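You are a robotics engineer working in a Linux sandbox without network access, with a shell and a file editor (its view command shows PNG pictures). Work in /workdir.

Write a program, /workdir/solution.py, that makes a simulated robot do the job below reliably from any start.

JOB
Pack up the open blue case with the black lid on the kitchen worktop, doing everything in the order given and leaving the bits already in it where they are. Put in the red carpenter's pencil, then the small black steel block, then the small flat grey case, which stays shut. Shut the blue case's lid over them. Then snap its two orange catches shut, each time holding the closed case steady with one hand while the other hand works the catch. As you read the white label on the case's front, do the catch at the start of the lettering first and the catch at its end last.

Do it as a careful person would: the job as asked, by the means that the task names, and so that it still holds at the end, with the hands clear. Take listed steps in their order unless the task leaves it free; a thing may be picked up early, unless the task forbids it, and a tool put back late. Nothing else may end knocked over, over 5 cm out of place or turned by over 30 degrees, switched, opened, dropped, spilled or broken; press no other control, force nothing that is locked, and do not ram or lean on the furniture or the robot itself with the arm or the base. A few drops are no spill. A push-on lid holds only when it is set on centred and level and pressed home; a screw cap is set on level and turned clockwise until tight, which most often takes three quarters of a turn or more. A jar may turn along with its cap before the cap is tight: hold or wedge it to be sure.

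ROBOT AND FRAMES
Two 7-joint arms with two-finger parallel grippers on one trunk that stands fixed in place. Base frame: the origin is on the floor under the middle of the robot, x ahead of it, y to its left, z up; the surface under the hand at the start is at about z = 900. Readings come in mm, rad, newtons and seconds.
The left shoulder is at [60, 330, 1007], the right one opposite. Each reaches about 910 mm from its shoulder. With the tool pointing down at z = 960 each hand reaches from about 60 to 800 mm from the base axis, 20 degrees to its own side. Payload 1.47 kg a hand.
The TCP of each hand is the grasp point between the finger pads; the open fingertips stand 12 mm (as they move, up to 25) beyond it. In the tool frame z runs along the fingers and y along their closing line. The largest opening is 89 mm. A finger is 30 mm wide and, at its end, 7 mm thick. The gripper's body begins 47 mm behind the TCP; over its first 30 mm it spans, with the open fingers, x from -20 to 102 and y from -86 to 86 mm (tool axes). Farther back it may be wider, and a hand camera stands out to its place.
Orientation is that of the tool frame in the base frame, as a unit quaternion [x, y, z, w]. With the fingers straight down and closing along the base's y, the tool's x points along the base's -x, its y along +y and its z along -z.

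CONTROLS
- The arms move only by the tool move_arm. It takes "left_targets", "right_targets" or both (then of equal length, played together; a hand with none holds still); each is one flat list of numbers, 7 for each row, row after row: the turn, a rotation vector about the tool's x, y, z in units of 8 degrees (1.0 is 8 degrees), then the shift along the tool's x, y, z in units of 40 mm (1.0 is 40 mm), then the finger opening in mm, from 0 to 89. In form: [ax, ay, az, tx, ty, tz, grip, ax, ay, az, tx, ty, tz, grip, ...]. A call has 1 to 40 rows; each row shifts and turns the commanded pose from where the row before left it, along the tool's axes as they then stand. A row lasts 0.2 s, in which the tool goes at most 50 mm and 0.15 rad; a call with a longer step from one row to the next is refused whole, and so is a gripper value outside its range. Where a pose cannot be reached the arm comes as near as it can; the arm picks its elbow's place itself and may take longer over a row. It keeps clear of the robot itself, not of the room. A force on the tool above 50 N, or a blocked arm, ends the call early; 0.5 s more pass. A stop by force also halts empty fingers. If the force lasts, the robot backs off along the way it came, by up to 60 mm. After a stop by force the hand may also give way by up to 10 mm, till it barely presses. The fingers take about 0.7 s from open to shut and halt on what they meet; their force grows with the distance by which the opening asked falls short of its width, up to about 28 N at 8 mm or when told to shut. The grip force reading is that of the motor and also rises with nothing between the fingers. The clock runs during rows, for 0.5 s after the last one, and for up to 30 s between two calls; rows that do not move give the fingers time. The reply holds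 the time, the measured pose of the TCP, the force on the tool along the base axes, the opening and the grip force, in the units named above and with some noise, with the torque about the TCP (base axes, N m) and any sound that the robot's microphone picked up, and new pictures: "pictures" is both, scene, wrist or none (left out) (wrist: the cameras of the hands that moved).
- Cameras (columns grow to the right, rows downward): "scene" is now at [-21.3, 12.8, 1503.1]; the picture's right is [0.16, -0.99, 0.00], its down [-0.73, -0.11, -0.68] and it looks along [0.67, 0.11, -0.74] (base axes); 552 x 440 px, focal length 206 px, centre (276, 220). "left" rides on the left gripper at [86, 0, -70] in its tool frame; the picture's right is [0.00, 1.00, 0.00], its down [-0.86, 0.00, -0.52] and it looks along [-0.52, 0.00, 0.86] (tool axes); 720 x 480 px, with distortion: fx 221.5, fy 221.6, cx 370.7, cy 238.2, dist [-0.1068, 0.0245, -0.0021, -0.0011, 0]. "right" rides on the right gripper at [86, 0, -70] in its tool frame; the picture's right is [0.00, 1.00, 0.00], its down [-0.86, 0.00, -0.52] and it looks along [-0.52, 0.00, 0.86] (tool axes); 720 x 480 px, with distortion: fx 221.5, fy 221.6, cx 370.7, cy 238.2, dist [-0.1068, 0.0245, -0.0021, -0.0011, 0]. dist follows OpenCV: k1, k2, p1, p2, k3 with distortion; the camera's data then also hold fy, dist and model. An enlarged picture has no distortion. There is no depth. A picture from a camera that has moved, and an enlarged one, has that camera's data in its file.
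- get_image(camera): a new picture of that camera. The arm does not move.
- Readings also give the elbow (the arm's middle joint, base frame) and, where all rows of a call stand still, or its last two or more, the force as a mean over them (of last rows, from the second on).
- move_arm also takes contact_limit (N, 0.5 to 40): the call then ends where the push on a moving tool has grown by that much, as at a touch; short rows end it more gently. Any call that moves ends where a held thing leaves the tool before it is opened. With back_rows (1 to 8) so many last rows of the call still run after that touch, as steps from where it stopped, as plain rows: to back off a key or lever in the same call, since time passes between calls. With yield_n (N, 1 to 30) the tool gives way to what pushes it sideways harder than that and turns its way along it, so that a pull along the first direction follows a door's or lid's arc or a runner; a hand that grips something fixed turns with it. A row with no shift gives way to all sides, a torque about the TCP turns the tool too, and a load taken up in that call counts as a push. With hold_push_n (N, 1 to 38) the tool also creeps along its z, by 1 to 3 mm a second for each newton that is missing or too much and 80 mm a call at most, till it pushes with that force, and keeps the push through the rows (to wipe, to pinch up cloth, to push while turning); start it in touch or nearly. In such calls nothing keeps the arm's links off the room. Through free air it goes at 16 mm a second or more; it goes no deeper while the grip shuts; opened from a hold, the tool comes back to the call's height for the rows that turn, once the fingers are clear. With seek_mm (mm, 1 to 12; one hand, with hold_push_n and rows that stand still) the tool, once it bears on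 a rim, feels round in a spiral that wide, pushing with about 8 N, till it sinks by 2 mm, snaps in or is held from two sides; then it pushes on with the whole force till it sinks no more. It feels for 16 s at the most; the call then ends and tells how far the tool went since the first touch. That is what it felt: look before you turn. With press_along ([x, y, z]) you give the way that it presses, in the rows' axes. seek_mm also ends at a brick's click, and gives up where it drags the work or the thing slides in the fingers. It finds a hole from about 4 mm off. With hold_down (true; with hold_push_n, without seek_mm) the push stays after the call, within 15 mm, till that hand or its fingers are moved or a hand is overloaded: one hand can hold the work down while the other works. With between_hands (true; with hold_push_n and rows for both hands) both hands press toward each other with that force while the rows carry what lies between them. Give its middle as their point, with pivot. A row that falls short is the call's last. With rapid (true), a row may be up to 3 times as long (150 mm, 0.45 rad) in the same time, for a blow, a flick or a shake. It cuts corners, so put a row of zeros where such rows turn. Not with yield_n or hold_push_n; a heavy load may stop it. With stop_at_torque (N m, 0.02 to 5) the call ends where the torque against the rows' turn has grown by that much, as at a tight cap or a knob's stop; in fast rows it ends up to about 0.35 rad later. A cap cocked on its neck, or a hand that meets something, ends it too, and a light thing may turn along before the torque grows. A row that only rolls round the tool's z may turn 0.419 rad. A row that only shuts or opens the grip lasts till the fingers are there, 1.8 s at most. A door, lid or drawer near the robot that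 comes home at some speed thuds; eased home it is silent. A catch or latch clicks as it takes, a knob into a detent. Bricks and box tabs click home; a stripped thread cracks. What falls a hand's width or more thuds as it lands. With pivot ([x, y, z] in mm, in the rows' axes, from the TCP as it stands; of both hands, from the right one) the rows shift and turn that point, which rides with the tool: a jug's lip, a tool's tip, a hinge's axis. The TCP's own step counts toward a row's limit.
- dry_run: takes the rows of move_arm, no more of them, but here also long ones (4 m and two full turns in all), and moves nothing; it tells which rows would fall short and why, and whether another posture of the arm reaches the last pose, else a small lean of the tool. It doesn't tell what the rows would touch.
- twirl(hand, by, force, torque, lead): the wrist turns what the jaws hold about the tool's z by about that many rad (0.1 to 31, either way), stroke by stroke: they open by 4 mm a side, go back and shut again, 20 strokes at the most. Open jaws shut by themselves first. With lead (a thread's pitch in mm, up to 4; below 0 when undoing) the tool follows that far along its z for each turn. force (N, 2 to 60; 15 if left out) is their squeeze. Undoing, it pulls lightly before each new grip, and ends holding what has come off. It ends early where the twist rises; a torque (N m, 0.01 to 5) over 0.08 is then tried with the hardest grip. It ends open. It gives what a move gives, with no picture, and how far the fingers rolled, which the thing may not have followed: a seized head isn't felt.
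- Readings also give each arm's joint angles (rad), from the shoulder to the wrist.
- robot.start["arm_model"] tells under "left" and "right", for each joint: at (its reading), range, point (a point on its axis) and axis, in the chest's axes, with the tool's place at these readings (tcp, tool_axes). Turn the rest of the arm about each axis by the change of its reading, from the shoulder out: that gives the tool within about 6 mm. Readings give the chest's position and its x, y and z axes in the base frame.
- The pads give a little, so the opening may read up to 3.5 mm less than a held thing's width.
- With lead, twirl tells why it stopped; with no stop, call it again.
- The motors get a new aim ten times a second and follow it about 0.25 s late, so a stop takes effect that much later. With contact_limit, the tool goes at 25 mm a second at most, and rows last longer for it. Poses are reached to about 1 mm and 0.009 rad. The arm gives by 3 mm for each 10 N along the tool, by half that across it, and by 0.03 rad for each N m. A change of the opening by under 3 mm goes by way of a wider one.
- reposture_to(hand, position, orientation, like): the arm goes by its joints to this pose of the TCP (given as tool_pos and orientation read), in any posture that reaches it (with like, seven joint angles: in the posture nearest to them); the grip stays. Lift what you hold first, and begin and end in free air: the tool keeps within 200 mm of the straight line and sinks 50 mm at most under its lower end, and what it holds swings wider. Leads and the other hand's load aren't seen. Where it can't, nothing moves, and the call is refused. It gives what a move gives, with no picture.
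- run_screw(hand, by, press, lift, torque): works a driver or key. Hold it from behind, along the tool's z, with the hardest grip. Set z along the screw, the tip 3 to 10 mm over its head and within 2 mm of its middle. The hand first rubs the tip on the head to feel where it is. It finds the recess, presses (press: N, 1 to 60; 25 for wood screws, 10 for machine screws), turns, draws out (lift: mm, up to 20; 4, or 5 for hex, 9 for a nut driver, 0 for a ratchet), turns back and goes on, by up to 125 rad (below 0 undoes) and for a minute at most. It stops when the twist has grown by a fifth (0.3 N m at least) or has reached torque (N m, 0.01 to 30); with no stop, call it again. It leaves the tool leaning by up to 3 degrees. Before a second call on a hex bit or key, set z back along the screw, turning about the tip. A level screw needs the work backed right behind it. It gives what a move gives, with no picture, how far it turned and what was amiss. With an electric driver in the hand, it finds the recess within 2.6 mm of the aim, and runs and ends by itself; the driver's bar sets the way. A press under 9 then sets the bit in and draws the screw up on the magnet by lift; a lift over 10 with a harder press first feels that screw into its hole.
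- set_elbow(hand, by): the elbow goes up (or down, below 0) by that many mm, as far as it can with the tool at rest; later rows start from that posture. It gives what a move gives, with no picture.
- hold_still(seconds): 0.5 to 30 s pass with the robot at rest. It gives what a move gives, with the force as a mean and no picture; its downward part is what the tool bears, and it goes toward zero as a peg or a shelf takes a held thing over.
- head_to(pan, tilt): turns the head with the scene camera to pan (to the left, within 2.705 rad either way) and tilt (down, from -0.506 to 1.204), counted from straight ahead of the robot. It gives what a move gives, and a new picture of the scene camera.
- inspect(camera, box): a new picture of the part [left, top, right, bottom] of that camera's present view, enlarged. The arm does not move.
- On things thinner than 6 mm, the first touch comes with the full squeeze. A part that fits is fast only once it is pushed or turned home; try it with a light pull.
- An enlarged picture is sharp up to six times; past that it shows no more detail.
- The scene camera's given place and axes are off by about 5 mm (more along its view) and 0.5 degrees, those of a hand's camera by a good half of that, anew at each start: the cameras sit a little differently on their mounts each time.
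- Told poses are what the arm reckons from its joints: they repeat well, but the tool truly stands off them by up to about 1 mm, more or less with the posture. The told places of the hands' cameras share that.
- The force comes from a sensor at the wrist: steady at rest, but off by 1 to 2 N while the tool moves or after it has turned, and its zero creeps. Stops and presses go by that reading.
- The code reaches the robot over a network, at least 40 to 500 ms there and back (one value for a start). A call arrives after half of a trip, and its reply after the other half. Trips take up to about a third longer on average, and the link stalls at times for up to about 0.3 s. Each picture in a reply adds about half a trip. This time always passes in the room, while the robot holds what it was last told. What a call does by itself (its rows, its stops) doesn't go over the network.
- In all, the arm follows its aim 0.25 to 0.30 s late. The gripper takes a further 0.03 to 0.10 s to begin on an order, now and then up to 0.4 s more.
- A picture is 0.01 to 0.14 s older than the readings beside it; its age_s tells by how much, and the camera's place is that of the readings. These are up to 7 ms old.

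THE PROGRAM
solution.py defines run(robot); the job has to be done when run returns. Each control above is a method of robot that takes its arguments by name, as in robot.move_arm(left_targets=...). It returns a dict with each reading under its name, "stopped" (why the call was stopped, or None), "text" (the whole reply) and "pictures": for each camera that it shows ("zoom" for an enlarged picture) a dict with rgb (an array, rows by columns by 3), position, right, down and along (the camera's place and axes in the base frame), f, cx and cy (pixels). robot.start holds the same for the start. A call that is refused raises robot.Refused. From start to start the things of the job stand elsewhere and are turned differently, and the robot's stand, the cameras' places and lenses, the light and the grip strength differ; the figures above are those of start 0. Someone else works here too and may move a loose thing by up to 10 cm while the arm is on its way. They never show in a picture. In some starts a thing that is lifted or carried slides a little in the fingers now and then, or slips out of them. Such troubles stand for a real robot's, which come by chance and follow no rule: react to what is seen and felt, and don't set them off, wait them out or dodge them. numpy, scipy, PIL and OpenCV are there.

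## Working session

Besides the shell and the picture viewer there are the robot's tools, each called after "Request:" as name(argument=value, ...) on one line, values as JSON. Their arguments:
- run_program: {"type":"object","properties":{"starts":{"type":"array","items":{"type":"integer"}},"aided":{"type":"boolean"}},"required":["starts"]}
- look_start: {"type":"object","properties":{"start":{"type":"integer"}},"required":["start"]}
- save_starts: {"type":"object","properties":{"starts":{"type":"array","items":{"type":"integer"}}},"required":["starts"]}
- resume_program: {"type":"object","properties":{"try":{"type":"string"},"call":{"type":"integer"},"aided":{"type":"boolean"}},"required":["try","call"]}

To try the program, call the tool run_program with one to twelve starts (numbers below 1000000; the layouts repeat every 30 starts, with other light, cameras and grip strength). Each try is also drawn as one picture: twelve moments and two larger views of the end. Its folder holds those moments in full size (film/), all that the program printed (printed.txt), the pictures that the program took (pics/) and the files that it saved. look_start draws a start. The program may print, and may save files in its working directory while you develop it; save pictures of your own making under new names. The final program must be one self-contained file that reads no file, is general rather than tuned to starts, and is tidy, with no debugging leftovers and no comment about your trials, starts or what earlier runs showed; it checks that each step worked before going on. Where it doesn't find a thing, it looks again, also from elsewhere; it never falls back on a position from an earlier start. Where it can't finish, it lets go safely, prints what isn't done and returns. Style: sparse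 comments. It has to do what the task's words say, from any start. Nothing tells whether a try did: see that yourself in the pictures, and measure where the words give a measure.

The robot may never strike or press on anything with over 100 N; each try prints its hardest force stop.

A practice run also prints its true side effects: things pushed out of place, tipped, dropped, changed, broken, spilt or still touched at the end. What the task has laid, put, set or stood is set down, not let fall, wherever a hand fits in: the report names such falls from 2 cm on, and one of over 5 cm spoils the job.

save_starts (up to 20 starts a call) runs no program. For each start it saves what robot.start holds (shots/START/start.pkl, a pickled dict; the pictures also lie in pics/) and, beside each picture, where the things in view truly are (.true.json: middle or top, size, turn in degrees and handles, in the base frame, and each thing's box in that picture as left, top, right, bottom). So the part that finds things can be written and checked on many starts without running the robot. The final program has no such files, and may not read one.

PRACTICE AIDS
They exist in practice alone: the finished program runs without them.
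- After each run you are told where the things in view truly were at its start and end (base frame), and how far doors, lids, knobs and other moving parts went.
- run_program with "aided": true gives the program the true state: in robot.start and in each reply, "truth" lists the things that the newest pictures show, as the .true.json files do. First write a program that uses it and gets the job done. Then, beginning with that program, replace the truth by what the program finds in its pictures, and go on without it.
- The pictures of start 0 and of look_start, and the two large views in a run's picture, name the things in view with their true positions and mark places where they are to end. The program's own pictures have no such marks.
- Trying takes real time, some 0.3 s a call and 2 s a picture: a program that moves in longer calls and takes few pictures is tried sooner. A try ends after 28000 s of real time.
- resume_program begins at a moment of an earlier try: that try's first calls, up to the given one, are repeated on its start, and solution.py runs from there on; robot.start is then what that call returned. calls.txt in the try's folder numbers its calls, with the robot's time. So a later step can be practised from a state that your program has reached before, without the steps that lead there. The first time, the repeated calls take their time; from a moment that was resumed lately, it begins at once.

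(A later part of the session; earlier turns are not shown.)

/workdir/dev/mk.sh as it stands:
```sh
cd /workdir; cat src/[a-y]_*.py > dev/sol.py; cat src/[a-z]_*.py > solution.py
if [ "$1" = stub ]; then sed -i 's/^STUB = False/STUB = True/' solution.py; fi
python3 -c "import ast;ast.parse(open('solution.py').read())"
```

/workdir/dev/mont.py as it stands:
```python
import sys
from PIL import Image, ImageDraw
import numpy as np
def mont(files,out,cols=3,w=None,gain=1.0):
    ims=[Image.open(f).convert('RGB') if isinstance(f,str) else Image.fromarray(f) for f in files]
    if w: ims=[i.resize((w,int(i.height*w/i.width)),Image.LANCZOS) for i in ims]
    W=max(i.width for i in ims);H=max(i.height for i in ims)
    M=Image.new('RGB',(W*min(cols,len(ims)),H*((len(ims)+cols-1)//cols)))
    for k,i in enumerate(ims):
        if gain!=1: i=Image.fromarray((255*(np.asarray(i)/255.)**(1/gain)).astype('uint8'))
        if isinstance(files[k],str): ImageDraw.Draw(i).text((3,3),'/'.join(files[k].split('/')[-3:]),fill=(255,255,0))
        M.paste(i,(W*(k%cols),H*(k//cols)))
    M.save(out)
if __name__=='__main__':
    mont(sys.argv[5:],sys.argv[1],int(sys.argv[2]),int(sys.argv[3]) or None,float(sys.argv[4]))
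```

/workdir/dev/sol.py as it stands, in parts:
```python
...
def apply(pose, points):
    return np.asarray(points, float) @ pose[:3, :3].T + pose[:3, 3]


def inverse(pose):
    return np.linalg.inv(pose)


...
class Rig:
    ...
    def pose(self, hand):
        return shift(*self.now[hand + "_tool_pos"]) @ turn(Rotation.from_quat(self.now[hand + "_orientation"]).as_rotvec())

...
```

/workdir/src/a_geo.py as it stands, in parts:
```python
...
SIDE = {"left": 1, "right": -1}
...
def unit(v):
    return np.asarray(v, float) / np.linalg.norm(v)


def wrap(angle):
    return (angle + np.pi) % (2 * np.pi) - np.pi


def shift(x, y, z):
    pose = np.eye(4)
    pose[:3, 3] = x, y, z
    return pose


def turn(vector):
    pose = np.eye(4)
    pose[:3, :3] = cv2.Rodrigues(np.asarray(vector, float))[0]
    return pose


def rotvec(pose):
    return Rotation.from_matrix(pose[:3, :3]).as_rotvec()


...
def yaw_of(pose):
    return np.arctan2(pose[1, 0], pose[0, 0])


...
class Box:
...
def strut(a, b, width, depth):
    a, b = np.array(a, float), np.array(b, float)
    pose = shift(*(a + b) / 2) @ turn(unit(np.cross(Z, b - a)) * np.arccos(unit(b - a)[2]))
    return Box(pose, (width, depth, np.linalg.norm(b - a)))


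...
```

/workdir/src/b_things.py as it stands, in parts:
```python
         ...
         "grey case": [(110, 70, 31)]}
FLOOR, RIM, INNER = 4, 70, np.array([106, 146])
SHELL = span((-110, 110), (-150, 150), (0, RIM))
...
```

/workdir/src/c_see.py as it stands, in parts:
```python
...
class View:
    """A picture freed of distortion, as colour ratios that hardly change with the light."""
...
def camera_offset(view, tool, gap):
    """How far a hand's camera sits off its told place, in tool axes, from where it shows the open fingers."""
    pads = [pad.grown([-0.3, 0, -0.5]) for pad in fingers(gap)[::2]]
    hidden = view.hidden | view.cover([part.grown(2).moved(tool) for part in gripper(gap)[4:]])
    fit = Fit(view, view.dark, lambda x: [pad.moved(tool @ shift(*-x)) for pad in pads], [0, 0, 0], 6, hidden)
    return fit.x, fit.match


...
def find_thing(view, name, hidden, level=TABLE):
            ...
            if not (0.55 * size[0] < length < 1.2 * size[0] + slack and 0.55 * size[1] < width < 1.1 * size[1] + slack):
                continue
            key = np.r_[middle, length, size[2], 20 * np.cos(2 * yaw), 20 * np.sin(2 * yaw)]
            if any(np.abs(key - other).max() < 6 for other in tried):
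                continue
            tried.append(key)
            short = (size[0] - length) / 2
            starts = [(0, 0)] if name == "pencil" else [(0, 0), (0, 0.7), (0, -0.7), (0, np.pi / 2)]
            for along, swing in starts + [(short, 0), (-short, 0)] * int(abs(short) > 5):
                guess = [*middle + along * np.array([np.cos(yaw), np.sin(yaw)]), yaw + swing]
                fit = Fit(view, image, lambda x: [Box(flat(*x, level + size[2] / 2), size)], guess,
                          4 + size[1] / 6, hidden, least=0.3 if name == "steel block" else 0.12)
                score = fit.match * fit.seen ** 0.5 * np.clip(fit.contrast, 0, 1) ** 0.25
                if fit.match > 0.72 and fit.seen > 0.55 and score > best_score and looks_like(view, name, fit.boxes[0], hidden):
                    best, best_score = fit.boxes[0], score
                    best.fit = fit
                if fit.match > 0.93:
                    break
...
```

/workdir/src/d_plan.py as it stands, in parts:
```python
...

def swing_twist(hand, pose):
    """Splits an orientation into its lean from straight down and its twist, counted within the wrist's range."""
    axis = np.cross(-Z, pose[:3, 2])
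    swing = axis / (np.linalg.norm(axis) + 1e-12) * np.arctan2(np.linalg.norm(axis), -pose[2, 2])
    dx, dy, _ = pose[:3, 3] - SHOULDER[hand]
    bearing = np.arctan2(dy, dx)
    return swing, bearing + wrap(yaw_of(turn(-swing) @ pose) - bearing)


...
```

Request:
run_program(starts=[9,15,16,23,28,2], aided=true)

```text
start 9: the program ran to its end; ended at 247 s after 124 calls; force stops 0; side effects: none; picture: runs/010_start9/film.png
truly, at the start (base frame, mm): carpenter pencil middle [577.0, 269.0, 904.0], turned 14.0 degrees; boring bit case top [693.0, -27.0, 905.0], turned -84.0 degrees; steel spacer middle [509.0, -350.0, 909.0], turned 118.0 degrees; driver bit case middle [654.0, -332.0, 911.0], turned 113.0 degrees; boring bit case lid middle [815.0, -14.0, 1085.0], turned to 95.0 degrees (shut 0.0, open 105.0); boring bit case middle [693.0, -27.0, 935.0], turned -84.0 degrees; left case catch middle [552.0, 54.0, 966.0], turned to 45.0 degrees (shut 0.0, open 80.0); right case catch middle [572.0, -137.0, 966.0], turned to 45.0 degrees (shut 0.0, open 80.0)
truly, at the end (base frame, mm): boring bit case lid middle [693.0, -27.0, 977.0], turned to -0.0 degrees (shut 0.0, open 105.0); boring bit case middle [694.0, -27.0, 935.0], turned -84.0 degrees; left case catch middle [570.0, 56.0, 973.0], turned to -0.0 degrees (shut 0.0, open 80.0); right case catch middle [591.0, -135.0, 973.0], turned to 0.1 degrees (shut 0.0, open 80.0); screw clamp middle [699.0, 288.0, 1471.0], turned -90.0 degrees; dishwasher start button middle [393.0, -208.0, 780.0], slid to -0.0 (shut 0.0, open 4.0)
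truly, parts that move: boring bit case lid turns from 0 (shut) to 105 (open) degrees: 95 at the start, -0 to 95.1 on the way, -0 at the end; left case catch turns from 0 (shut) to 80 (open) degrees: 45 at the start, 0 to 45.1 on the way, -0 at the end; right case catch turns from 0 (shut) to 80 (open) degrees: 45 at the start, 0.1 to 45.2 on the way, 0.1 at the end; driver bit case lid turns from 0 (shut) to 105 (open) degrees: -0 at the start, -0 to -0 on the way, -0 at the end; driver bit case catch turns from 0 (shut) to 80 (open) degrees: -0 at the start, -0 to -0 on the way, -0 at the end; dishwasher start button slides from 0 (shut) to 4 (open) mm: -0 at the start, -0 to -0 on the way, -0 at the end
plan 8 pencil [577. 269. 904.] 14 left (0, 0, 32, 0, 20, 1) 79.5 2.8 10.4 1.4s
plan 10 pencil [577. 269. 904.] 14 left (0, 0, 32, 0, 20, 1) 79.5 2.8 10.4 1.4s
touch [-1.2 -0.4 -0.8] True
grip 12.9 [-1.2 -0.2  0.4] [0.1, 0.0, -0.1]
put [-0.1 -0.5  1.6] True [-0.1, -0.1, 0.2]
plan 28 steel block [ 509. -350.  909.] 118 right (3, 0, 0, 0, 22, 2) 41.7 5.6 3.0 0.2s
plan 31 steel block [ 509. -350.  909.] 118 right (3, 0, 0, 0, 22, 2) 41.7 5.6 3.0 0.2s
touch [-0.4 -0.3  0.4] False
grip 34.7 [-0.4 -0.3  0.4] [-0.2, 0.0, 0.2]
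put [-0.5  0.3  1.1] True [-0.1, -0.1, 0.1]
plan 48 grey case [ 656.8 -330.8  915.5] 113 right (0, 0, 8, 0, 19, 12) 21.1 0.3 2.0 0.2s
plan 50 grey case [ 656.8 -330.8  915.5] 113 right (0, 0, 8, 0, 19, 12) 21.1 0.3 2.0 0.2s
touch [ 0.3 -0.2  0.4] False
grip 75.5 [ 0.2 -0.2  0.4] [0.1, -0.1, 0.1]
put [ 0.1  0.  -5. ] True [0.6, 0.1, -1.3]
lid [ 0.3 -0.   1.3]
catch 45  [-0.2, -0.6, -0.2] [-4.5, -1.8, 19.8]
catch 30  [-0.8, 0.1, 0.0] [-4.7, -1.7, 19.4]
catch 20  [0.1, -0.3, -0.5] [-4.4, -1.7, 19.6]
catch 15  [-0.9, 0.3, 0.0] [-4.8, -1.9, 20.2]
  # 99 left 205.3 [537.7, 53.1, 993.1] ['heard: click'] None
catch 10 heard: click [-0.1, 0.2, 0.0] [-4.4, -1.5, 20.1]
lid [-0.2 -0.4  2.8]
catch 45  [-0.1, -0.2, -0.1] [-4.6, 2.2, 20.1]
catch 30  [-0.3, -0.1, -0.6] [-4.7, 2.5, 20.7]
catch 20  [-1.0, -0.2, 0.3] [-4.2, 2.6, 20.5]
catch 15  [-0.5, 0.3, 0.2] [-4.2, 2.5, 20.3]
  # 118 right 235.7 [558.2, -137.9, 993.0] ['heard: click'] None
catch 10 heard: click [-0.3, 0.1, 0.1] [-4.1, 2.6, 20.4]
calls 124 time 247.3 real 548 cpu 10

start 15: the program ran to its end; ended at 42 s after 17 calls; force stops 0; side effects: pencil is still touched; picture: runs/010_start15/film.png
truly, at the start (base frame, mm): carpenter pencil middle [565.0, 170.0, 904.0], turned -106.0 degrees; boring bit case top [407.0, 0.0, 905.0], turned -90.0 degrees; steel spacer middle [495.0, -222.0, 909.0], turned 38.0 degrees; driver bit case middle [385.0, -292.0, 911.0], turned 67.0 degrees; boring bit case lid middle [529.0, 0.0, 1085.0], turned to 95.0 degrees (shut 0.0, open 105.0); boring bit case middle [407.0, 0.0, 935.0], turned -90.0 degrees; left case catch middle [275.0, 96.0, 966.0], turned to 45.0 degrees (shut 0.0, open 80.0); right case catch middle [275.0, -96.0, 966.0], turned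 to 45.0 degrees (shut 0.0, open 80.0); screw clamp middle [599.0, 288.0, 1471.0], turned -90.0 degrees; work glove middle [643.0, -249.0, 1463.0]; boring bit middle [352.0, 59.0, 916.0], turned -86.0 degrees; clamp pad middle [628.0, 288.0, 1455.0], slid to 0.1 (shut -12.0, open 8.0); boring bit middle [407.0, 59.0, 916.0], turned -88.0 degrees; boring bit middle [351.0, -61.0, 916.0], turned -92.0 degrees; driver bit case lid middle [385.0, -292.0, 929.0], turned to -0.0 degrees (shut 0.0, open 105.0); boring bit middle [462.0, 59.0, 916.0], turned -91.0 degrees
truly, at the end (base frame, mm): carpenter pencil middle [567.0, 170.0, 1009.0], turned -106.0 degrees; boring bit case top [407.0, 0.0, 905.0], turned -90.0 degrees; steel spacer middle [495.0, -222.0, 909.0], turned 38.0 degrees; driver bit case middle [385.0, -292.0, 911.0], turned 67.0 degrees; boring bit case lid middle [529.0, 0.0, 1085.0], turned to 95.0 degrees (shut 0.0, open 105.0); boring bit case middle [407.0, 0.0, 935.0], turned -90.0 degrees; left case catch middle [275.0, 96.0, 966.0], turned to 45.0 degrees (shut 0.0, open 80.0); right case catch middle [275.0, -96.0, 966.0], turned to 45.0 degrees (shut 0.0, open 80.0); boring bit middle [462.0, 59.0, 916.0], turned -91.0 degrees; boring bit middle [407.0, 59.0, 916.0], turned -88.0 degrees; driver bit case catch middle [419.0, -307.0, 928.0], turned to -0.0 degrees (shut 0.0, open 80.0); driver bit case lid middle [385.0, -292.0, 929.0], turned to -0.0 degrees (shut 0.0, open 105.0); boring bit middle [352.0, 59.0, 916.0], turned -86.0 degrees; boring bit middle [463.0, -62.0, 916.0], turned -91.0 degrees; boring bit middle [407.0, -60.0, 916.0], turned -92.0 degrees; boring bit middle [351.0, -61.0, 916.0], turned -92.0 degrees
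truly, parts that move: boring bit case lid turns from 0 (shut) to 105 (open) degrees: 95 at the start, 95 to 95 on the way, 95 at the end; left case catch turns from 0 (shut) to 80 (open) degrees: 45 at the start, 45 to 45 on the way, 45 at the end; right case catch turns from 0 (shut) to 80 (open) degrees: 45 at the start, 45 to 45 on the way, 45 at the end; clamp pad slides from -12 (shut) to 8 (open) mm: 0.1 at the start, 0.1 to 0.1 on the way, 0.1 at the end; driver bit case lid turns from 0 (shut) to 105 (open) degrees: -0 at the start, -0 to -0 on the way, -0 at the end; driver bit case catch turns from 0 (shut) to 80 (open) degrees: -0 at the start, -0 to -0 on the way, -0 at the end
plan 8 pencil [565. 170. 904.] -106 left (2, 14, -8, -10, 20, 1) 18.7 3.5 15.9 1.6s
plan 10 pencil [565. 170. 904.] -106 left (2, 14, -8, -10, 20, 1) 18.7 3.5 15.9 1.9s
touch [-0.5  0.2 -0.9] True
grip 13.2 [-0.4  0.1  0.1] [-0.2, -0.2, 0.1]
Traceback (most recent call last):
  File "solution.py", line 963, in run
    _run(Spy(robot))
    ~~~~^^^^^^^^^^^^
  File "solution.py", line 879, in run
    job.pack(name)
    ~~~~~~~~^^^^^^
  File "solution.py", line 803, in pack
    self.put(name, *self.take(name))
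    ~~~~~~~~^^^^^^^^^^^^^^^^^^^^^^^^
  File "solution.py", line 783, in put
    self.travel(hand, above, step=22)
    ~~~~~~~~~~~^^^^^^^^^^^^^^^^^^^^^^
  File "solution.py", line 679, in travel
    way = route(hand, self.rig.pose(hand), pose, gap, self.obstacles() + [WORKTOP], self.held[hand])
  File "solution.py", line 471, in route
    raise Failed(f"there is no clear way for the {hand} hand")
<run_path>.Failed: there is no clear way for the left hand

calls 17 time 41.7 real 75 cpu 7

start 16: the program ran to its end; ended at 42 s after 17 calls; force stops 0; side effects: none; picture: runs/010_start16/film.png
truly, at the start (base frame, mm): carpenter pencil middle [654.0, 289.0, 904.0], turned 7.0 degrees; boring bit case top [656.0, 100.0, 905.0], turned -90.0 degrees; steel spacer middle [503.0, -83.0, 909.0], turned -28.0 degrees; driver bit case middle [652.0, -231.0, 911.0], turned 111.0 degrees; boring bit case lid middle [778.0, 100.0, 1085.0], turned to 95.0 degrees (shut 0.0, open 105.0); boring bit case middle [656.0, 100.0, 935.0], turned -90.0 degrees; left case catch middle [524.0, 196.0, 966.0], turned to 45.0 degrees (shut 0.0, open 80.0); right case catch middle [524.0, 4.0, 966.0], turned to 45.0 degrees (shut 0.0, open 80.0); work glove middle [643.0, -149.0, 1463.0]
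truly, at the end (base frame, mm): carpenter pencil middle [656.0, 282.0, 904.0], turned 6.0 degrees; boring bit case top [656.0, 100.0, 905.0], turned -90.0 degrees; steel spacer middle [503.0, -83.0, 909.0], turned -28.0 degrees; driver bit case middle [652.0, -231.0, 911.0], turned 111.0 degrees; boring bit case lid middle [778.0, 100.0, 1085.0], turned to 95.0 degrees (shut 0.0, open 105.0); boring bit case middle [656.0, 100.0, 935.0], turned -90.0 degrees; left case catch middle [524.0, 196.0, 966.0], turned to 45.0 degrees (shut 0.0, open 80.0); right case catch middle [524.0, 4.0, 966.0], turned to 45.0 degrees (shut 0.0, open 80.0); boring bit middle [656.0, 158.0, 916.0], turned -88.0 degrees; boring bit middle [601.0, 159.0, 916.0], turned -86.0 degrees; boring bit middle [711.0, 159.0, 916.0], turned -91.0 degrees; boring bit middle [656.0, 40.0, 916.0], turned -92.0 degrees; boring bit middle [600.0, 39.0, 916.0], turned -92.0 degrees; boring bit middle [712.0, 38.0, 916.0], turned -91.0 degrees; driver bit case lid middle [652.0, -231.0, 929.0], turned to -0.0 degrees (shut 0.0, open 105.0); driver bit case catch middle [687.0, -218.0, 928.0], turned to -0.0 degrees (shut 0.0, open 80.0)
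truly, parts that move: boring bit case lid turns from 0 (shut) to 105 (open) degrees: 95 at the start, 95 to 95 on the way, 95 at the end; left case catch turns from 0 (shut) to 80 (open) degrees: 45 at the start, 45 to 45 on the way, 45 at the end; right case catch turns from 0 (shut) to 80 (open) degrees: 45 at the start, 45 to 45 on the way, 45 at the end; driver bit case lid turns from 0 (shut) to 105 (open) degrees: -0 at the start, -0 to -0 on the way, -0 at the end; driver bit case catch turns from 0 (shut) to 80 (open) degrees: -0 at the start, -0 to -0 on the way, -0 at the end
plan 8 pencil [654. 289. 904.] 7 left (0, 0, 0, -20, 20, 1) 10.4 4.4 20.0 1.5s
plan 10 pencil [654. 289. 904.] 7 left (0, 0, 0, -20, 20, 1) 10.4 4.4 20.0 1.4s
touch [-0.   0.2 -1.7] False
grip 0.0 [ 0.1 -1.  -1.4] [-0.1, 0.3, 3.1]
Traceback (most recent call last):
  File "solution.py", line 963, in run
    _run(Spy(robot))
    ~~~~^^^^^^^^^^^^
  File "solution.py", line 879, in run
    job.pack(name)
    ~~~~~~~~^^^^^^
  File "solution.py", line 803, in pack
    self.put(name, *self.take(name))
                    ~~~~~~~~~^^^^^^
  File "solution.py", line 767, in take
    raise Failed(f"the fingers missed the {name}")
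<run_path>.Failed: the fingers missed the pencil

calls 17 time 41.6 real 80 cpu 4

start 23: the program ran to its end; ended at 78 s after 37 calls; force stops 0; side effects: distance block is still touched; picture: runs/010_start23/film.png
truly, at the start (base frame, mm): carpenter pencil middle [454.0, 407.0, 904.0], turned 112.0 degrees; boring bit case top [440.0, 100.0, 905.0], turned -90.0 degrees; steel spacer middle [548.0, -105.0, 909.0], turned 131.0 degrees; driver bit case middle [449.0, -199.0, 911.0], turned -113.0 degrees; boring bit case lid middle [562.0, 100.0, 1085.0], turned to 95.0 degrees (shut 0.0, open 105.0); boring bit case middle [440.0, 100.0, 935.0], turned -90.0 degrees; left case catch middle [308.0, 196.0, 966.0], turned to 45.0 degrees (shut 0.0, open 80.0); right case catch middle [308.0, 4.0, 966.0], turned to 45.0 degrees (shut 0.0, open 80.0); driver bit case catch middle [415.0, -184.0, 928.0], turned to -0.0 degrees (shut 0.0, open 80.0); work glove middle [693.0, -149.0, 1463.0]; boring bit middle [385.0, 159.0, 916.0], turned -86.0 degrees; boring bit middle [384.0, 39.0, 916.0], turned -92.0 degrees; driver bit case lid middle [449.0, -199.0, 929.0], turned to -0.0 degrees (shut 0.0, open 105.0); boring bit middle [440.0, 40.0, 916.0], turned -92.0 degrees; boring bit middle [440.0, 159.0, 916.0], turned -88.0 degrees; screw clamp middle [649.0, 388.0, 1471.0], turned -90.0 degrees
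truly, at the end (base frame, mm): carpenter pencil middle [413.0, 96.0, 909.0], turned 91.0 degrees; boring bit case top [440.0, 100.0, 905.0], turned -90.0 degrees; steel spacer middle [547.0, -104.0, 1015.0], turned 131.0 degrees; driver bit case middle [449.0, -199.0, 911.0], turned -113.0 degrees; boring bit case lid middle [562.0, 100.0, 1085.0], turned to 95.0 degrees (shut 0.0, open 105.0); boring bit case middle [440.0, 100.0, 935.0], turned -90.0 degrees; left case catch middle [308.0, 196.0, 966.0], turned to 45.0 degrees (shut 0.0, open 80.0); right case catch middle [308.0, 4.0, 966.0], turned to 45.0 degrees (shut 0.0, open 80.0); driver bit case lid middle [449.0, -199.0, 929.0], turned to -0.0 degrees (shut 0.0, open 105.0); boring bit middle [496.0, 38.0, 916.0], turned -91.0 degrees; driver bit case catch middle [415.0, -184.0, 928.0], turned to -0.0 degrees (shut 0.0, open 80.0); boring bit middle [440.0, 40.0, 916.0], turned -92.0 degrees; boring bit middle [384.0, 39.0, 916.0], turned -92.0 degrees; boring bit middle [495.0, 159.0, 916.0], turned -91.0 degrees; boring bit middle [440.0, 159.0, 916.0], turned -88.0 degrees; boring bit middle [385.0, 159.0, 916.0], turned -86.0 degrees
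truly, parts that move: boring bit case lid turns from 0 (shut) to 105 (open) degrees: 95 at the start, 95 to 95 on the way, 95 at the end; left case catch turns from 0 (shut) to 80 (open) degrees: 45 at the start, 45 to 45 on the way, 45 at the end; right case catch turns from 0 (shut) to 80 (open) degrees: 45 at the start, 45 to 45 on the way, 45 at the end; driver bit case catch turns from 0 (shut) to 80 (open) degrees: -0 at the start, -0 to -0 on the way, -0 at the end; driver bit case lid turns from 0 (shut) to 105 (open) degrees: -0 at the start, -0 to -0 on the way, -0 at the end; dishwasher start button slides from 0 (shut) to 4 (open) mm: -0 at the start, -0 to -0 on the way, -0 at the end
plan 8 pencil [454. 407. 904.] 112 left (0, 0, 0, 0, 20, 1) 71.0 4.4 0.0 0.1s
plan 10 pencil [454. 407. 904.] 112 left (0, 0, 0, 0, 20, 1) 71.0 4.4 0.0 0.1s
touch [ 0.4 -0.1 -1.4] True
grip 13.2 [ 0.5  0.1 -0.5] [0.3, 0.1, 0.0]
put [-0.4  0.3  3.5] True [-0.1, 0.3, 0.5]
plan 28 steel block [ 548. -105.  909.] 131 right (0, 0, 24, 0, 22, 2) 18.8 2.8 8.5 0.4s
plan 31 steel block [ 548. -105.  909.] 131 right (0, 0, 24, 0, 22, 2) 18.8 2.8 8.5 0.5s
touch [ 0.8  0.2 -0.2] False
grip 20.0 [ 0.8 -0.1 -0.3] [0.0, 0.3, 0.1]
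solution.py:27: RuntimeWarning: invalid value encountered in divide
  return np.asarray(v, float) / np.linalg.norm(v)
Traceback (most recent call last):
  File "solution.py", line 963, in run
    _run(Spy(robot))
    ~~~~^^^^^^^^^^^^
  File "solution.py", line 879, in run
    job.pack(name)
    ~~~~~~~~^^^^^^
  File "solution.py", line 803, in pack
    self.put(name, *self.take(name))
    ~~~~~~~~^^^^^^^^^^^^^^^^^^^^^^^^
  File "solution.py", line 783, in put
    self.travel(hand, above, step=22)
    ~~~~~~~~~~~^^^^^^^^^^^^^^^^^^^^^^
  File "solution.py", line 679, in travel
    way = route(hand, self.rig.pose(hand), pose, gap, self.obstacles() + [WORKTOP], self.held[hand])
  File "solution.py", line 471, in route
    raise Failed(f"there is no clear way for the {hand} hand")
<run_path>.Failed: there is no clear way for the right hand

calls 37 time 78.4 real 140 cpu 4

start 28: the program ran to its end; ended at 88 s after 36 calls; force stops 0; side effects: distance block is still touched; picture: runs/010_start28/film.png
truly, at the start (base frame, mm): carpenter pencil middle [795.0, 75.0, 904.0], turned -179.0 degrees; boring bit case top [640.0, -144.0, 905.0], turned -90.0 degrees; steel spacer middle [549.0, -505.0, 909.0], turned -166.0 degrees; driver bit case middle [640.0, -523.0, 911.0], turned -122.0 degrees; boring bit case lid middle [762.0, -144.0, 1085.0], turned to 95.0 degrees (shut 0.0, open 105.0); boring bit case middle [640.0, -144.0, 935.0], turned -90.0 degrees; left case catch middle [508.0, -48.0, 966.0], turned to 45.0 degrees (shut 0.0, open 80.0); right case catch middle [508.0, -240.0, 966.0], turned to 45.0 degrees (shut 0.0, open 80.0)
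truly, at the end (base frame, mm): carpenter pencil middle [640.0, -74.0, 919.0], turned -179.0 degrees; boring bit case top [640.0, -144.0, 905.0], turned -90.0 degrees; steel spacer middle [548.0, -506.0, 1012.0], turned -166.0 degrees; driver bit case middle [640.0, -523.0, 911.0], turned -122.0 degrees; boring bit case lid middle [762.0, -144.0, 1085.0], turned to 95.1 degrees (shut 0.0, open 105.0); boring bit case middle [640.0, -144.0, 935.0], turned -90.0 degrees; left case catch middle [508.0, -48.0, 966.0], turned to 45.0 degrees (shut 0.0, open 80.0); right case catch middle [508.0, -240.0, 966.0], turned to 45.0 degrees (shut 0.0, open 80.0); driver bit case catch middle [608.0, -503.0, 928.0], turned to -0.0 degrees (shut 0.0, open 80.0); driver bit case lid middle [640.0, -523.0, 929.0], turned to -0.0 degrees (shut 0.0, open 105.0); boring bit middle [584.0, -205.0, 916.0], turned -92.0 degrees; boring bit middle [640.0, -204.0, 916.0], turned -92.0 degrees; boring bit middle [696.0, -206.0, 916.0], turned -91.0 degrees; screw clamp middle [699.0, 338.0, 1471.0], turned -90.0 degrees; boring bit middle [586.0, -85.0, 916.0], turned -86.0 degrees; boring bit middle [640.0, -86.0, 916.0], turned -88.0 degrees
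truly, parts that move: boring bit case lid turns from 0 (shut) to 105 (open) degrees: 95 at the start, 95 to 95.1 on the way, 95.1 at the end; left case catch turns from 0 (shut) to 80 (open) degrees: 45 at the start, 45 to 45 on the way, 45 at the end; right case catch turns from 0 (shut) to 80 (open) degrees: 45 at the start, 45 to 45 on the way, 45 at the end; driver bit case catch turns from 0 (shut) to 80 (open) degrees: -0 at the start, -0 to -0 on the way, -0 at the end; driver bit case lid turns from 0 (shut) to 105 (open) degrees: -0 at the start, -0 to -0 on the way, -0 at the end
plan 8 pencil [795.  75. 904.] -179 left (2, -28, 24, -10, 20, 1) 9.8 -8.8 47.7 2.7s
plan 10 pencil [795.  75. 904.] -179 left (2, -28, 24, -10, 20, 1) 9.8 -8.8 47.7 2.7s
touch [-0.3  0.6 -0.8] False
grip 13.7 [-0.1  0.3 -1.9] [0.5, 0.0, 2.2]
put [0.3 0.1 1.4] True [0.3, 0.4, 0.3]
plan 27 steel block [ 549. -505.  909.] -166 right (2, 0, 0, 0, 22, 2) 14.5 3.0 1.9 0.1s
plan 30 steel block [ 549. -505.  909.] -166 right (2, 0, 0, 0, 22, 2) 14.5 3.0 1.9 0.0s
touch [0.1 0.  1. ] False
grip 19.9 [0.1 0.1 1.2] [0.1, -0.1, 0.1]
solution.py:27: RuntimeWarning: invalid value encountered in divide
  return np.asarray(v, float) / np.linalg.norm(v)
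Traceback (most recent call last):
  File "solution.py", line 963, in run
    _run(Spy(robot))
    ~~~~^^^^^^^^^^^^
  File "solution.py", line 879, in run
    job.pack(name)
    ~~~~~~~~^^^^^^
  File "solution.py", line 803, in pack
    self.put(name, *self.take(name))
    ~~~~~~~~^^^^^^^^^^^^^^^^^^^^^^^^
  File "solution.py", line 783, in put
    self.travel(hand, above, step=22)
    ~~~~~~~~~~~^^^^^^^^^^^^^^^^^^^^^^
  File "solution.py", line 679, in travel
    way = route(hand, self.rig.pose(hand), pose, gap, self.obstacles() + [WORKTOP], self.held[hand])
  File "solution.py", line 471, in route
    raise Failed(f"there is no clear way for the {hand} hand")
<run_path>.Failed: there is no clear way for the right hand

calls 36 time 87.9 real 167 cpu 9

start 2: the program ran to its end; ended at 266 s after 124 calls; force stops 0; side effects: none; picture: runs/010_start2/film.png
truly, at the start (base frame, mm): carpenter pencil middle [417.0, 170.0, 904.0], turned -68.0 degrees; boring bit case top [603.0, 62.0, 905.0], turned -91.0 degrees; steel spacer middle [355.0, -100.0, 909.0], turned -57.0 degrees; driver bit case middle [600.0, -183.0, 911.0], turned -90.0 degrees; boring bit case lid middle [725.0, 59.0, 1085.0], turned to 95.0 degrees (shut 0.0, open 105.0); boring bit case middle [603.0, 62.0, 935.0], turned -91.0 degrees; left case catch middle [473.0, 161.0, 966.0], turned to 45.0 degrees (shut 0.0, open 80.0); right case catch middle [469.0, -31.0, 966.0], turned to 45.0 degrees (shut 0.0, open 80.0); screw clamp middle [649.0, 338.0, 1471.0], turned -90.0 degrees
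truly, at the end (base frame, mm): boring bit case lid middle [603.0, 62.0, 977.0], turned to -0.0 degrees (shut 0.0, open 105.0); boring bit case middle [604.0, 62.0, 935.0], turned -91.0 degrees; left case catch middle [492.0, 161.0, 973.0], turned to -0.0 degrees (shut 0.0, open 80.0); right case catch middle [488.0, -31.0, 973.0], turned to 0.1 degrees (shut 0.0, open 80.0); screw clamp middle [649.0, 338.0, 1471.0], turned -90.0 degrees
truly, parts that move: boring bit case lid turns from 0 (shut) to 105 (open) degrees: 95 at the start, -0 to 95.1 on the way, -0 at the end; left case catch turns from 0 (shut) to 80 (open) degrees: 45 at the start, 0 to 45.1 on the way, -0 at the end; right case catch turns from 0 (shut) to 80 (open) degrees: 45 at the start, 0.1 to 45.2 on the way, 0.1 at the end; driver bit case catch turns from 0 (shut) to 80 (open) degrees: -0 at the start, -0 to -0 on the way, -0 at the end; driver bit case lid turns from 0 (shut) to 105 (open) degrees: -0 at the start, -0 to -0 on the way, -0 at the end; dishwasher start button slides from 0 (shut) to 4 (open) mm: -0 at the start, -0 to -0 on the way, -0 at the end
plan 8 pencil [417. 170. 904.] -68 left (2, 28, 0, 0, 20, 1) 11.1 4.6 5.6 0.3s
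plan 10 pencil [417. 170. 904.] -68 left (2, 28, 0, 0, 20, 1) 11.1 4.6 5.6 0.3s
touch [ 0.2  0.2 -1. ] True
grip 13.3 [ 0.3  0.2 -0.3] [0.1, 0.0, -0.3]
put [-0.3 -0.3  1. ] True [-0.1, -0.1, 0.5]
plan 28 steel block [ 355. -100.  909.] -57 right (1, 0, 0, 0, 22, 2) 21.1 7.4 3.0 0.2s
plan 31 steel block [ 355. -100.  909.] -57 right (1, 0, 0, 0, 22, 2) 21.1 7.4 3.0 0.2s
touch [ 0.5  0.7 -0.2] False
grip 34.6 [ 0.4  0.6 -0.3] [0.2, 0.0, 0.4]
put [ 0.6 -0.   7.4] True [0.1, 0.0, 0.4]
plan 48 grey case [ 597.  -183.   915.5] -90 right (0, 0, 0, 0, 19, 12) 34.0 1.7 0.0 0.0s
plan 50 grey case [ 597.  -183.   915.5] -90 right (0, 0, 0, 0, 19, 12) 34.0 1.7 0.0 0.0s
touch [-0.6  0.  -0.4] False
grip 75.6 [-0.1  0.6  0.8] [0.2, 0.0, 0.0]
put [-0.7 -0.1 -4.6] True [0.2, 0.2, -0.9]
lid [-0.2  0.1  2.6]
catch 45  [-0.6, -0.2, -0.1] [-5.2, -4.0, 19.8]
catch 30  [-0.1, 0.0, -0.1] [-5.1, -4.3, 19.9]
catch 20  [-0.8, -0.5, -0.3] [-5.1, -3.8, 19.6]
catch 15  [-0.6, 0.1, 0.1] [-5.1, -3.8, 19.6]
  # 99 left 222.1 [459.1, 159.7, 993.9] ['heard: click'] None
catch 10 heard: click [0.0, -0.2, -0.1] [-5.2, -3.9, 19.6]
lid [0.3 0.6 2.5]
catch 45  [-0.1, -0.3, 0.2] [-6.3, 3.4, 20.2]
catch 30  [-0.4, 0.0, 0.0] [-6.0, 3.3, 20.0]
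catch 20  [0.0, -0.4, -0.1] [-6.1, 3.3, 20.0]
catch 15  [-0.8, -0.2, 0.2] [-5.8, 3.3, 20.0]
  # 118 right 253.4 [455.5, -30.7, 993.9] ['heard: click'] None
catch 10 heard: click [-0.1, 0.1, 0.0] [-5.9, 3.3, 20.0]
calls 124 time 265.6 real 583 cpu 9
```

```bash
cd /workdir/dev && cat > data.py <<'E'
import pickle,glob,os
from PIL import Image
from sol import *
np.set_printoptions(precision=1,suppress=True,linewidth=200)
NM={'pencil':'carpenter pencil','steel block':'steel spacer','grey case':'driver bit case'}
def views(run):
    L=pickle.load(open(run+'/views.pkl','rb'))
    fs=[f for f in sorted(glob.glob(run+'/pics/*.png')) if '/000_' not in f and 'zoom' not in f and 'scene' not in f]
    for v,f in zip(L,fs):
        assert v['hand'] in f
        v['file']=f; v['id']=os.path.basename(run)+'/'+os.path.basename(f)[:-4]; v['w']='.'.join(w for w in v['where'] if w not in('look','pack','view','attempt','work'))
        v['pic']['rgb']=np.asarray(Image.open(f).convert('RGB'))
    return L[:len(fs)]
def tr(v,name):
    return [t for t in v['truth'] or [] if t['name']==NM.get(name,name) and 'centre' in t]
E
python3 - <<'E'
from data import *
for r in sorted(glob.glob('../runs/01*')+glob.glob('../runs/009*')):
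    for v in views(r):
        if v['held']:
            n=[n for n in NM if n not in v['packed']][0]
            t=tr(v,n)
            if t: print(v['id'],n,'dev(world)',np.array(t[0]['centre'])-(v['tool']@v['held'][0])[:3,3],t[0]['tilt'])
        elif v['w'].startswith('put'):
            n=list(v['packed'])[-1]; t=tr(v,n)
            print('   after',n,t and (apply(inverse(v['case']),t[0]['centre']),t[0]['yaw'],t[0]['tilt']),v['packed'][n][0][:3,3],[ (*apply(inverse(v['case']),b['centre']).round().astype(int).tolist(),b['tilt']) for b in tr(v,'boring bit')] if n=='grey case' else '')
E
python3 mont.py m.png 4 480 1.4 $(ls ../runs/010_start2/pics/*.png | tail -n +12)
```

```text
009_start0/025_left pencil dev(world) [-0.  -0.2  0.3] 1
   after pencil (array([-28.,  -4.,   9.]), 90.0, 0) [-28.2  -3.7   8.4] 
009_start0/052_right steel block dev(world) [-0.  -0.6 -0.7] 0
   after steel block (array([  -1., -121.,   14.]), 0.0, 0) [  -1.4 -120.5   13.9] 
010_start2/025_left pencil dev(world) [-0.2 -0.4  0.5] 0
   after pencil (array([-28.4,  24.5,   9. ]), 89.0, 0) [-28.4  23.8   9.1] 
010_start2/051_right steel block dev(world) [-0.5 -0.3 -6.8] 1
   after steel block (array([   0.1, -120. ,   14. ]), -1.0, 0) [   0.6 -120.    20.4] 
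010_start2/076_right grey case dev(world) [ 0.6  2.8 -5.3] 0
   after grey case (array([-35.4, -33.6,  26. ]), -1.0, 2) [-36.6 -36.1  31.9] [(-54, 59, 16, 1), (-56, -61, 16, 1), (0, 59, 16, 1), (-1, -60, 16, 1), (55, 59, 16, 1), (56, -62, 16, 1)]
010_start23/024_left pencil dev(world) [ 0.9 -0.4 -1.9] 1
   after pencil (array([-27.,  -4.,   9.]), 91.0, 0) [-28.5  -3.7  11.5] 
010_start28/025_left pencil dev(world) [-0.1 -0.  -6.7] 7
   after pencil (array([ 0., 70., 19.]), -179.0, 2) [ 0.3 69.9 26.4] 
010_start9/025_left pencil dev(world) [-0.6 -0.9 -0.4] 0
   after pencil (array([-27.7, -15.2,   9. ]), -84.0, 0) [-28.3 -14.4   9.6] 
010_start9/051_right steel block dev(world) [ 0.4 -0.1 -0.5] 1
   after steel block (array([-81.6, -49.7,  14. ]), 96.0, 0) [-82.5 -49.7  14.1] 
010_start9/076_right grey case dev(world) [ 0.   2.4 -4.9] 1
   after grey case (array([ -8.8, -36.3,  26. ]), 6.0, 2) [ -9.9 -38.   31.5] [(-55, 59, 16, 1), (-56, -61, 16, 1), (-1, 58, 16, 1), (0, -60, 16, 1), (55, 60, 16, 1), (56, -62, 16, 1)]
```

View /workdir/dev/m.png

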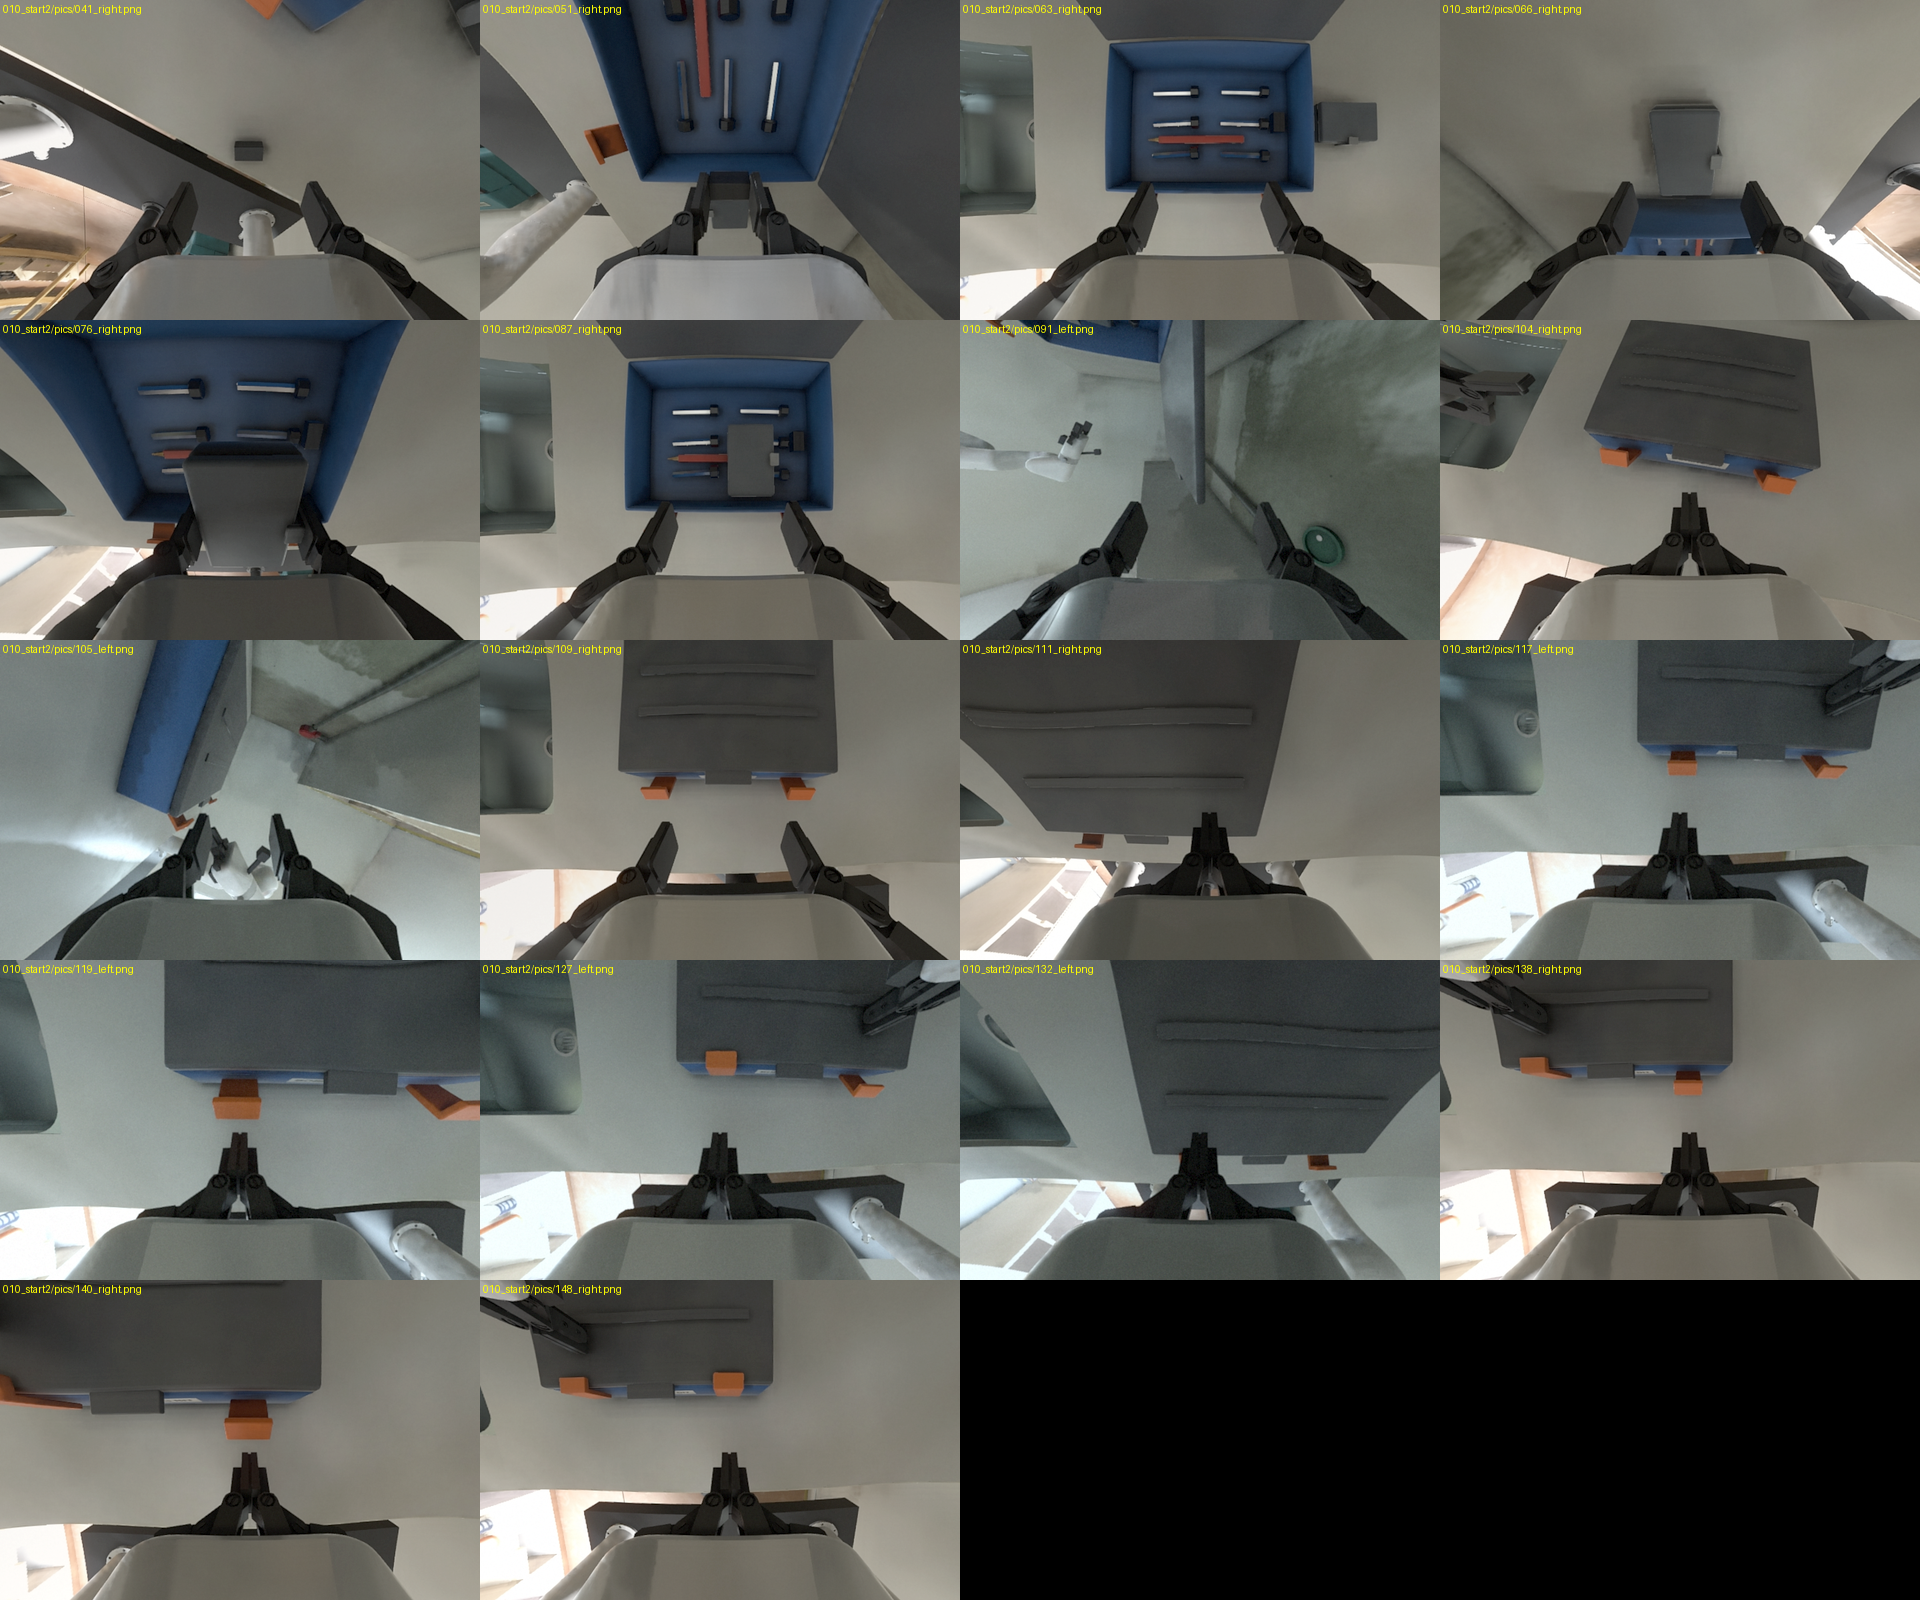

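```bash
cd /workdir && python3 - <<'E'
p='src/a_geo.py'; s=open(p).read()
s=s.replace('''    pose = shift(*(a + b) / 2) @ turn(unit(np.cross(Z, b - a)) * np.arccos(unit(b - a)[2]))
    return Box(pose, (width, depth, np.linalg.norm(b - a)))''','''    return Box(shift(*(a + b) / 2) @ turn(swing(Z, b - a)), (width, depth, np.linalg.norm(b - a)))''')
s=s.replace('''def rotvec(pose):''','''def swing(a, b):
    """The shortest turn from direction a to direction b."""
    axis = np.cross(a, b)
    return axis / (np.linalg.norm(axis) + 1e-12) * np.arctan2(np.linalg.norm(axis), a @ b)


def rotvec(pose):''')
open(p,'w').write(s)
p='src/d_plan.py'; s=open(p).read()
s=s.replace('''    axis = np.cross(-Z, pose[:3, 2])
    swing = axis / (np.linalg.norm(axis) + 1e-12) * np.arctan2(np.linalg.norm(axis), -pose[2, 2])
''','''    lean = swing(-Z, pose[:3, 2])
''').replace("return swing, bearing + wrap(yaw_of(turn(-swing) @ pose) - bearing)","return lean, bearing + wrap(yaw_of(turn(-lean) @ pose) - bearing)").replace("swing_twist","lean_twist")
open(p,'w').write(s)
p='src/c_see.py'; s=open(p).read()
s=s.replace("for along, swing in","for along, spin in").replace("yaw + swing]","yaw + spin]")
open(p,'w').write(s)
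p='src/b_things.py'; s=open(p).read()
s=s.replace("FLOOR, RIM, INNER = 4,","FLOOR, RIM, INNER = 5,")
open(p,'w').write(s)
E
cd dev; sh mk.sh stub; cat > v1.py <<'E'
from data import *
import sys
for r in sys.argv[1:]:
    V=views(r)
    for h in SIDE:
        print(r[-9:],h[0],end=' ')
        for v in V:
            if v['hand']==h and v['gap']>=88:
                o,m=camera_offset(View(v['pic']),v['tool'],v['gap']); print(v['w'][-6:],o,f'{m:.2f}',end=' ')
        print()
E
python3 v1.py ../runs/009* ../runs/010*
```

```text
09_start0 l survey [ 1.4 -1.8 -1.3] 0.61 survey [-2.2 -0.3  2.9] 0.96 inside [-2.  -0.5  1.8] 0.86 take [-1.3  0.6  3.7] 0.81 inside [-1.8 -0.8  2.5] 0.85 
09_start0 r survey [-3.7 -4.   5.1] 0.84 survey [-3.3 -4.6  6. ] 0.98 take [-4.2 -3.8  5.6] 1.00 inside [-3.3 -4.6  3.9] 0.84 take [-2.7 -4.   5.3] 1.00 
0_start15 l survey [ 3.9 -0.9 -4.5] 0.64 survey [-0.8  3.9 -0.7] 0.96 inside [-0.7  3.3 -0.7] 0.60 take [-1.5  2.5 -0.3] 0.96 
0_start15 r survey [ 2.9 -0.4 -4. ] 0.74 survey [ 4.4  1.2 -4. ] 0.98 
0_start16 l survey [-3.7  1.6  2.9] 0.86 survey [-0.3  1.6  3.2] 0.92 inside [-0.8  2.   1.2] 0.86 take [-0.8  3.   2.6] 0.82 
0_start16 r survey [-0.9 -1.2 -1.3] 0.88 survey [ 0.6 -2.5 -1.3] 0.98 
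10_start2 l survey [  6.    3.5 -12.5] 0.61 survey [-1.3  5.4 -1.6] 0.86 inside [-1.8  5.3 -2. ] 0.85 take [-0.9  5.2  0.1] 0.67 inside [-1.7  4.5 -1.5] 0.84 ut_lid [-0.8  5.7 -1.8] 0.87 
10_start2 r survey [-0.4 -2.2 -4.5] 0.74 survey [-0.1 -1.7 -3.7] 0.96 take [-0.3 -1.9 -4.3] 0.97 inside [-1.1 -1.8 -3.1] 0.89 take [-0.8 -0.9 -3.4] 0.83 inside [ 0.2 -1.6 -4.7] 0.89 ut_lid [ 0.1 -2.1 -4.8] 0.94 
0_start23 l survey [ 6.  -1.  -2.5] 0.57 survey [ 0.5 -0.5  1.3] 0.93 inside [ 0.5 -0.1  0.3] 0.71 take [1.9 0.4 1.2] 0.94 inside [ 0.  -0.9 -0.3] 0.69 
0_start23 r survey [ 5.6  0.4 -1.8] 0.62 survey [-2.6 -0.2 -1.2] 0.92 take [-2.1  0.1 -1.3] 0.95 
0_start28 l survey [ 7.7 -4.9 -3.9] 0.60 survey [-1.  -0.2  2.7] 0.81 inside [-1.6 -0.6  2.6] 0.84 take [-2.1  0.6  2.2] 1.00 inside [-1.7 -0.3  0.3] 0.88 
0_start28 r survey [-2.9  1.   1. ] 0.83 survey [-2.4  1.6  0.4] 0.90 take [-2.6  2.9  0.6] 1.00 
10_start9 l survey [ 4.1 -1.1 -4.8] 0.80 survey [ 2.9  0.6 -4. ] 0.73 inside [ 3.   0.5 -5.1] 0.89 take [ 2.4  1.6 -5.1] 1.00 inside [ 2.7  0.8 -5.3] 0.91 ut_lid [ 4.1 -0.9 -4.3] 0.97 
10_start9 r survey [ 0.7 -1.3  2. ] 0.88 survey [1.9 0.1 3.3] 0.79 take [1.5 0.2 1.9] 0.98 inside [ 1.  -0.   0.9] 0.88 take [-0.1 -0.4  2.7] 1.00 inside [ 1.3  0.2 -0.6] 0.88 ut_lid [ 2.3 -0.   2.6] 1.00 
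```

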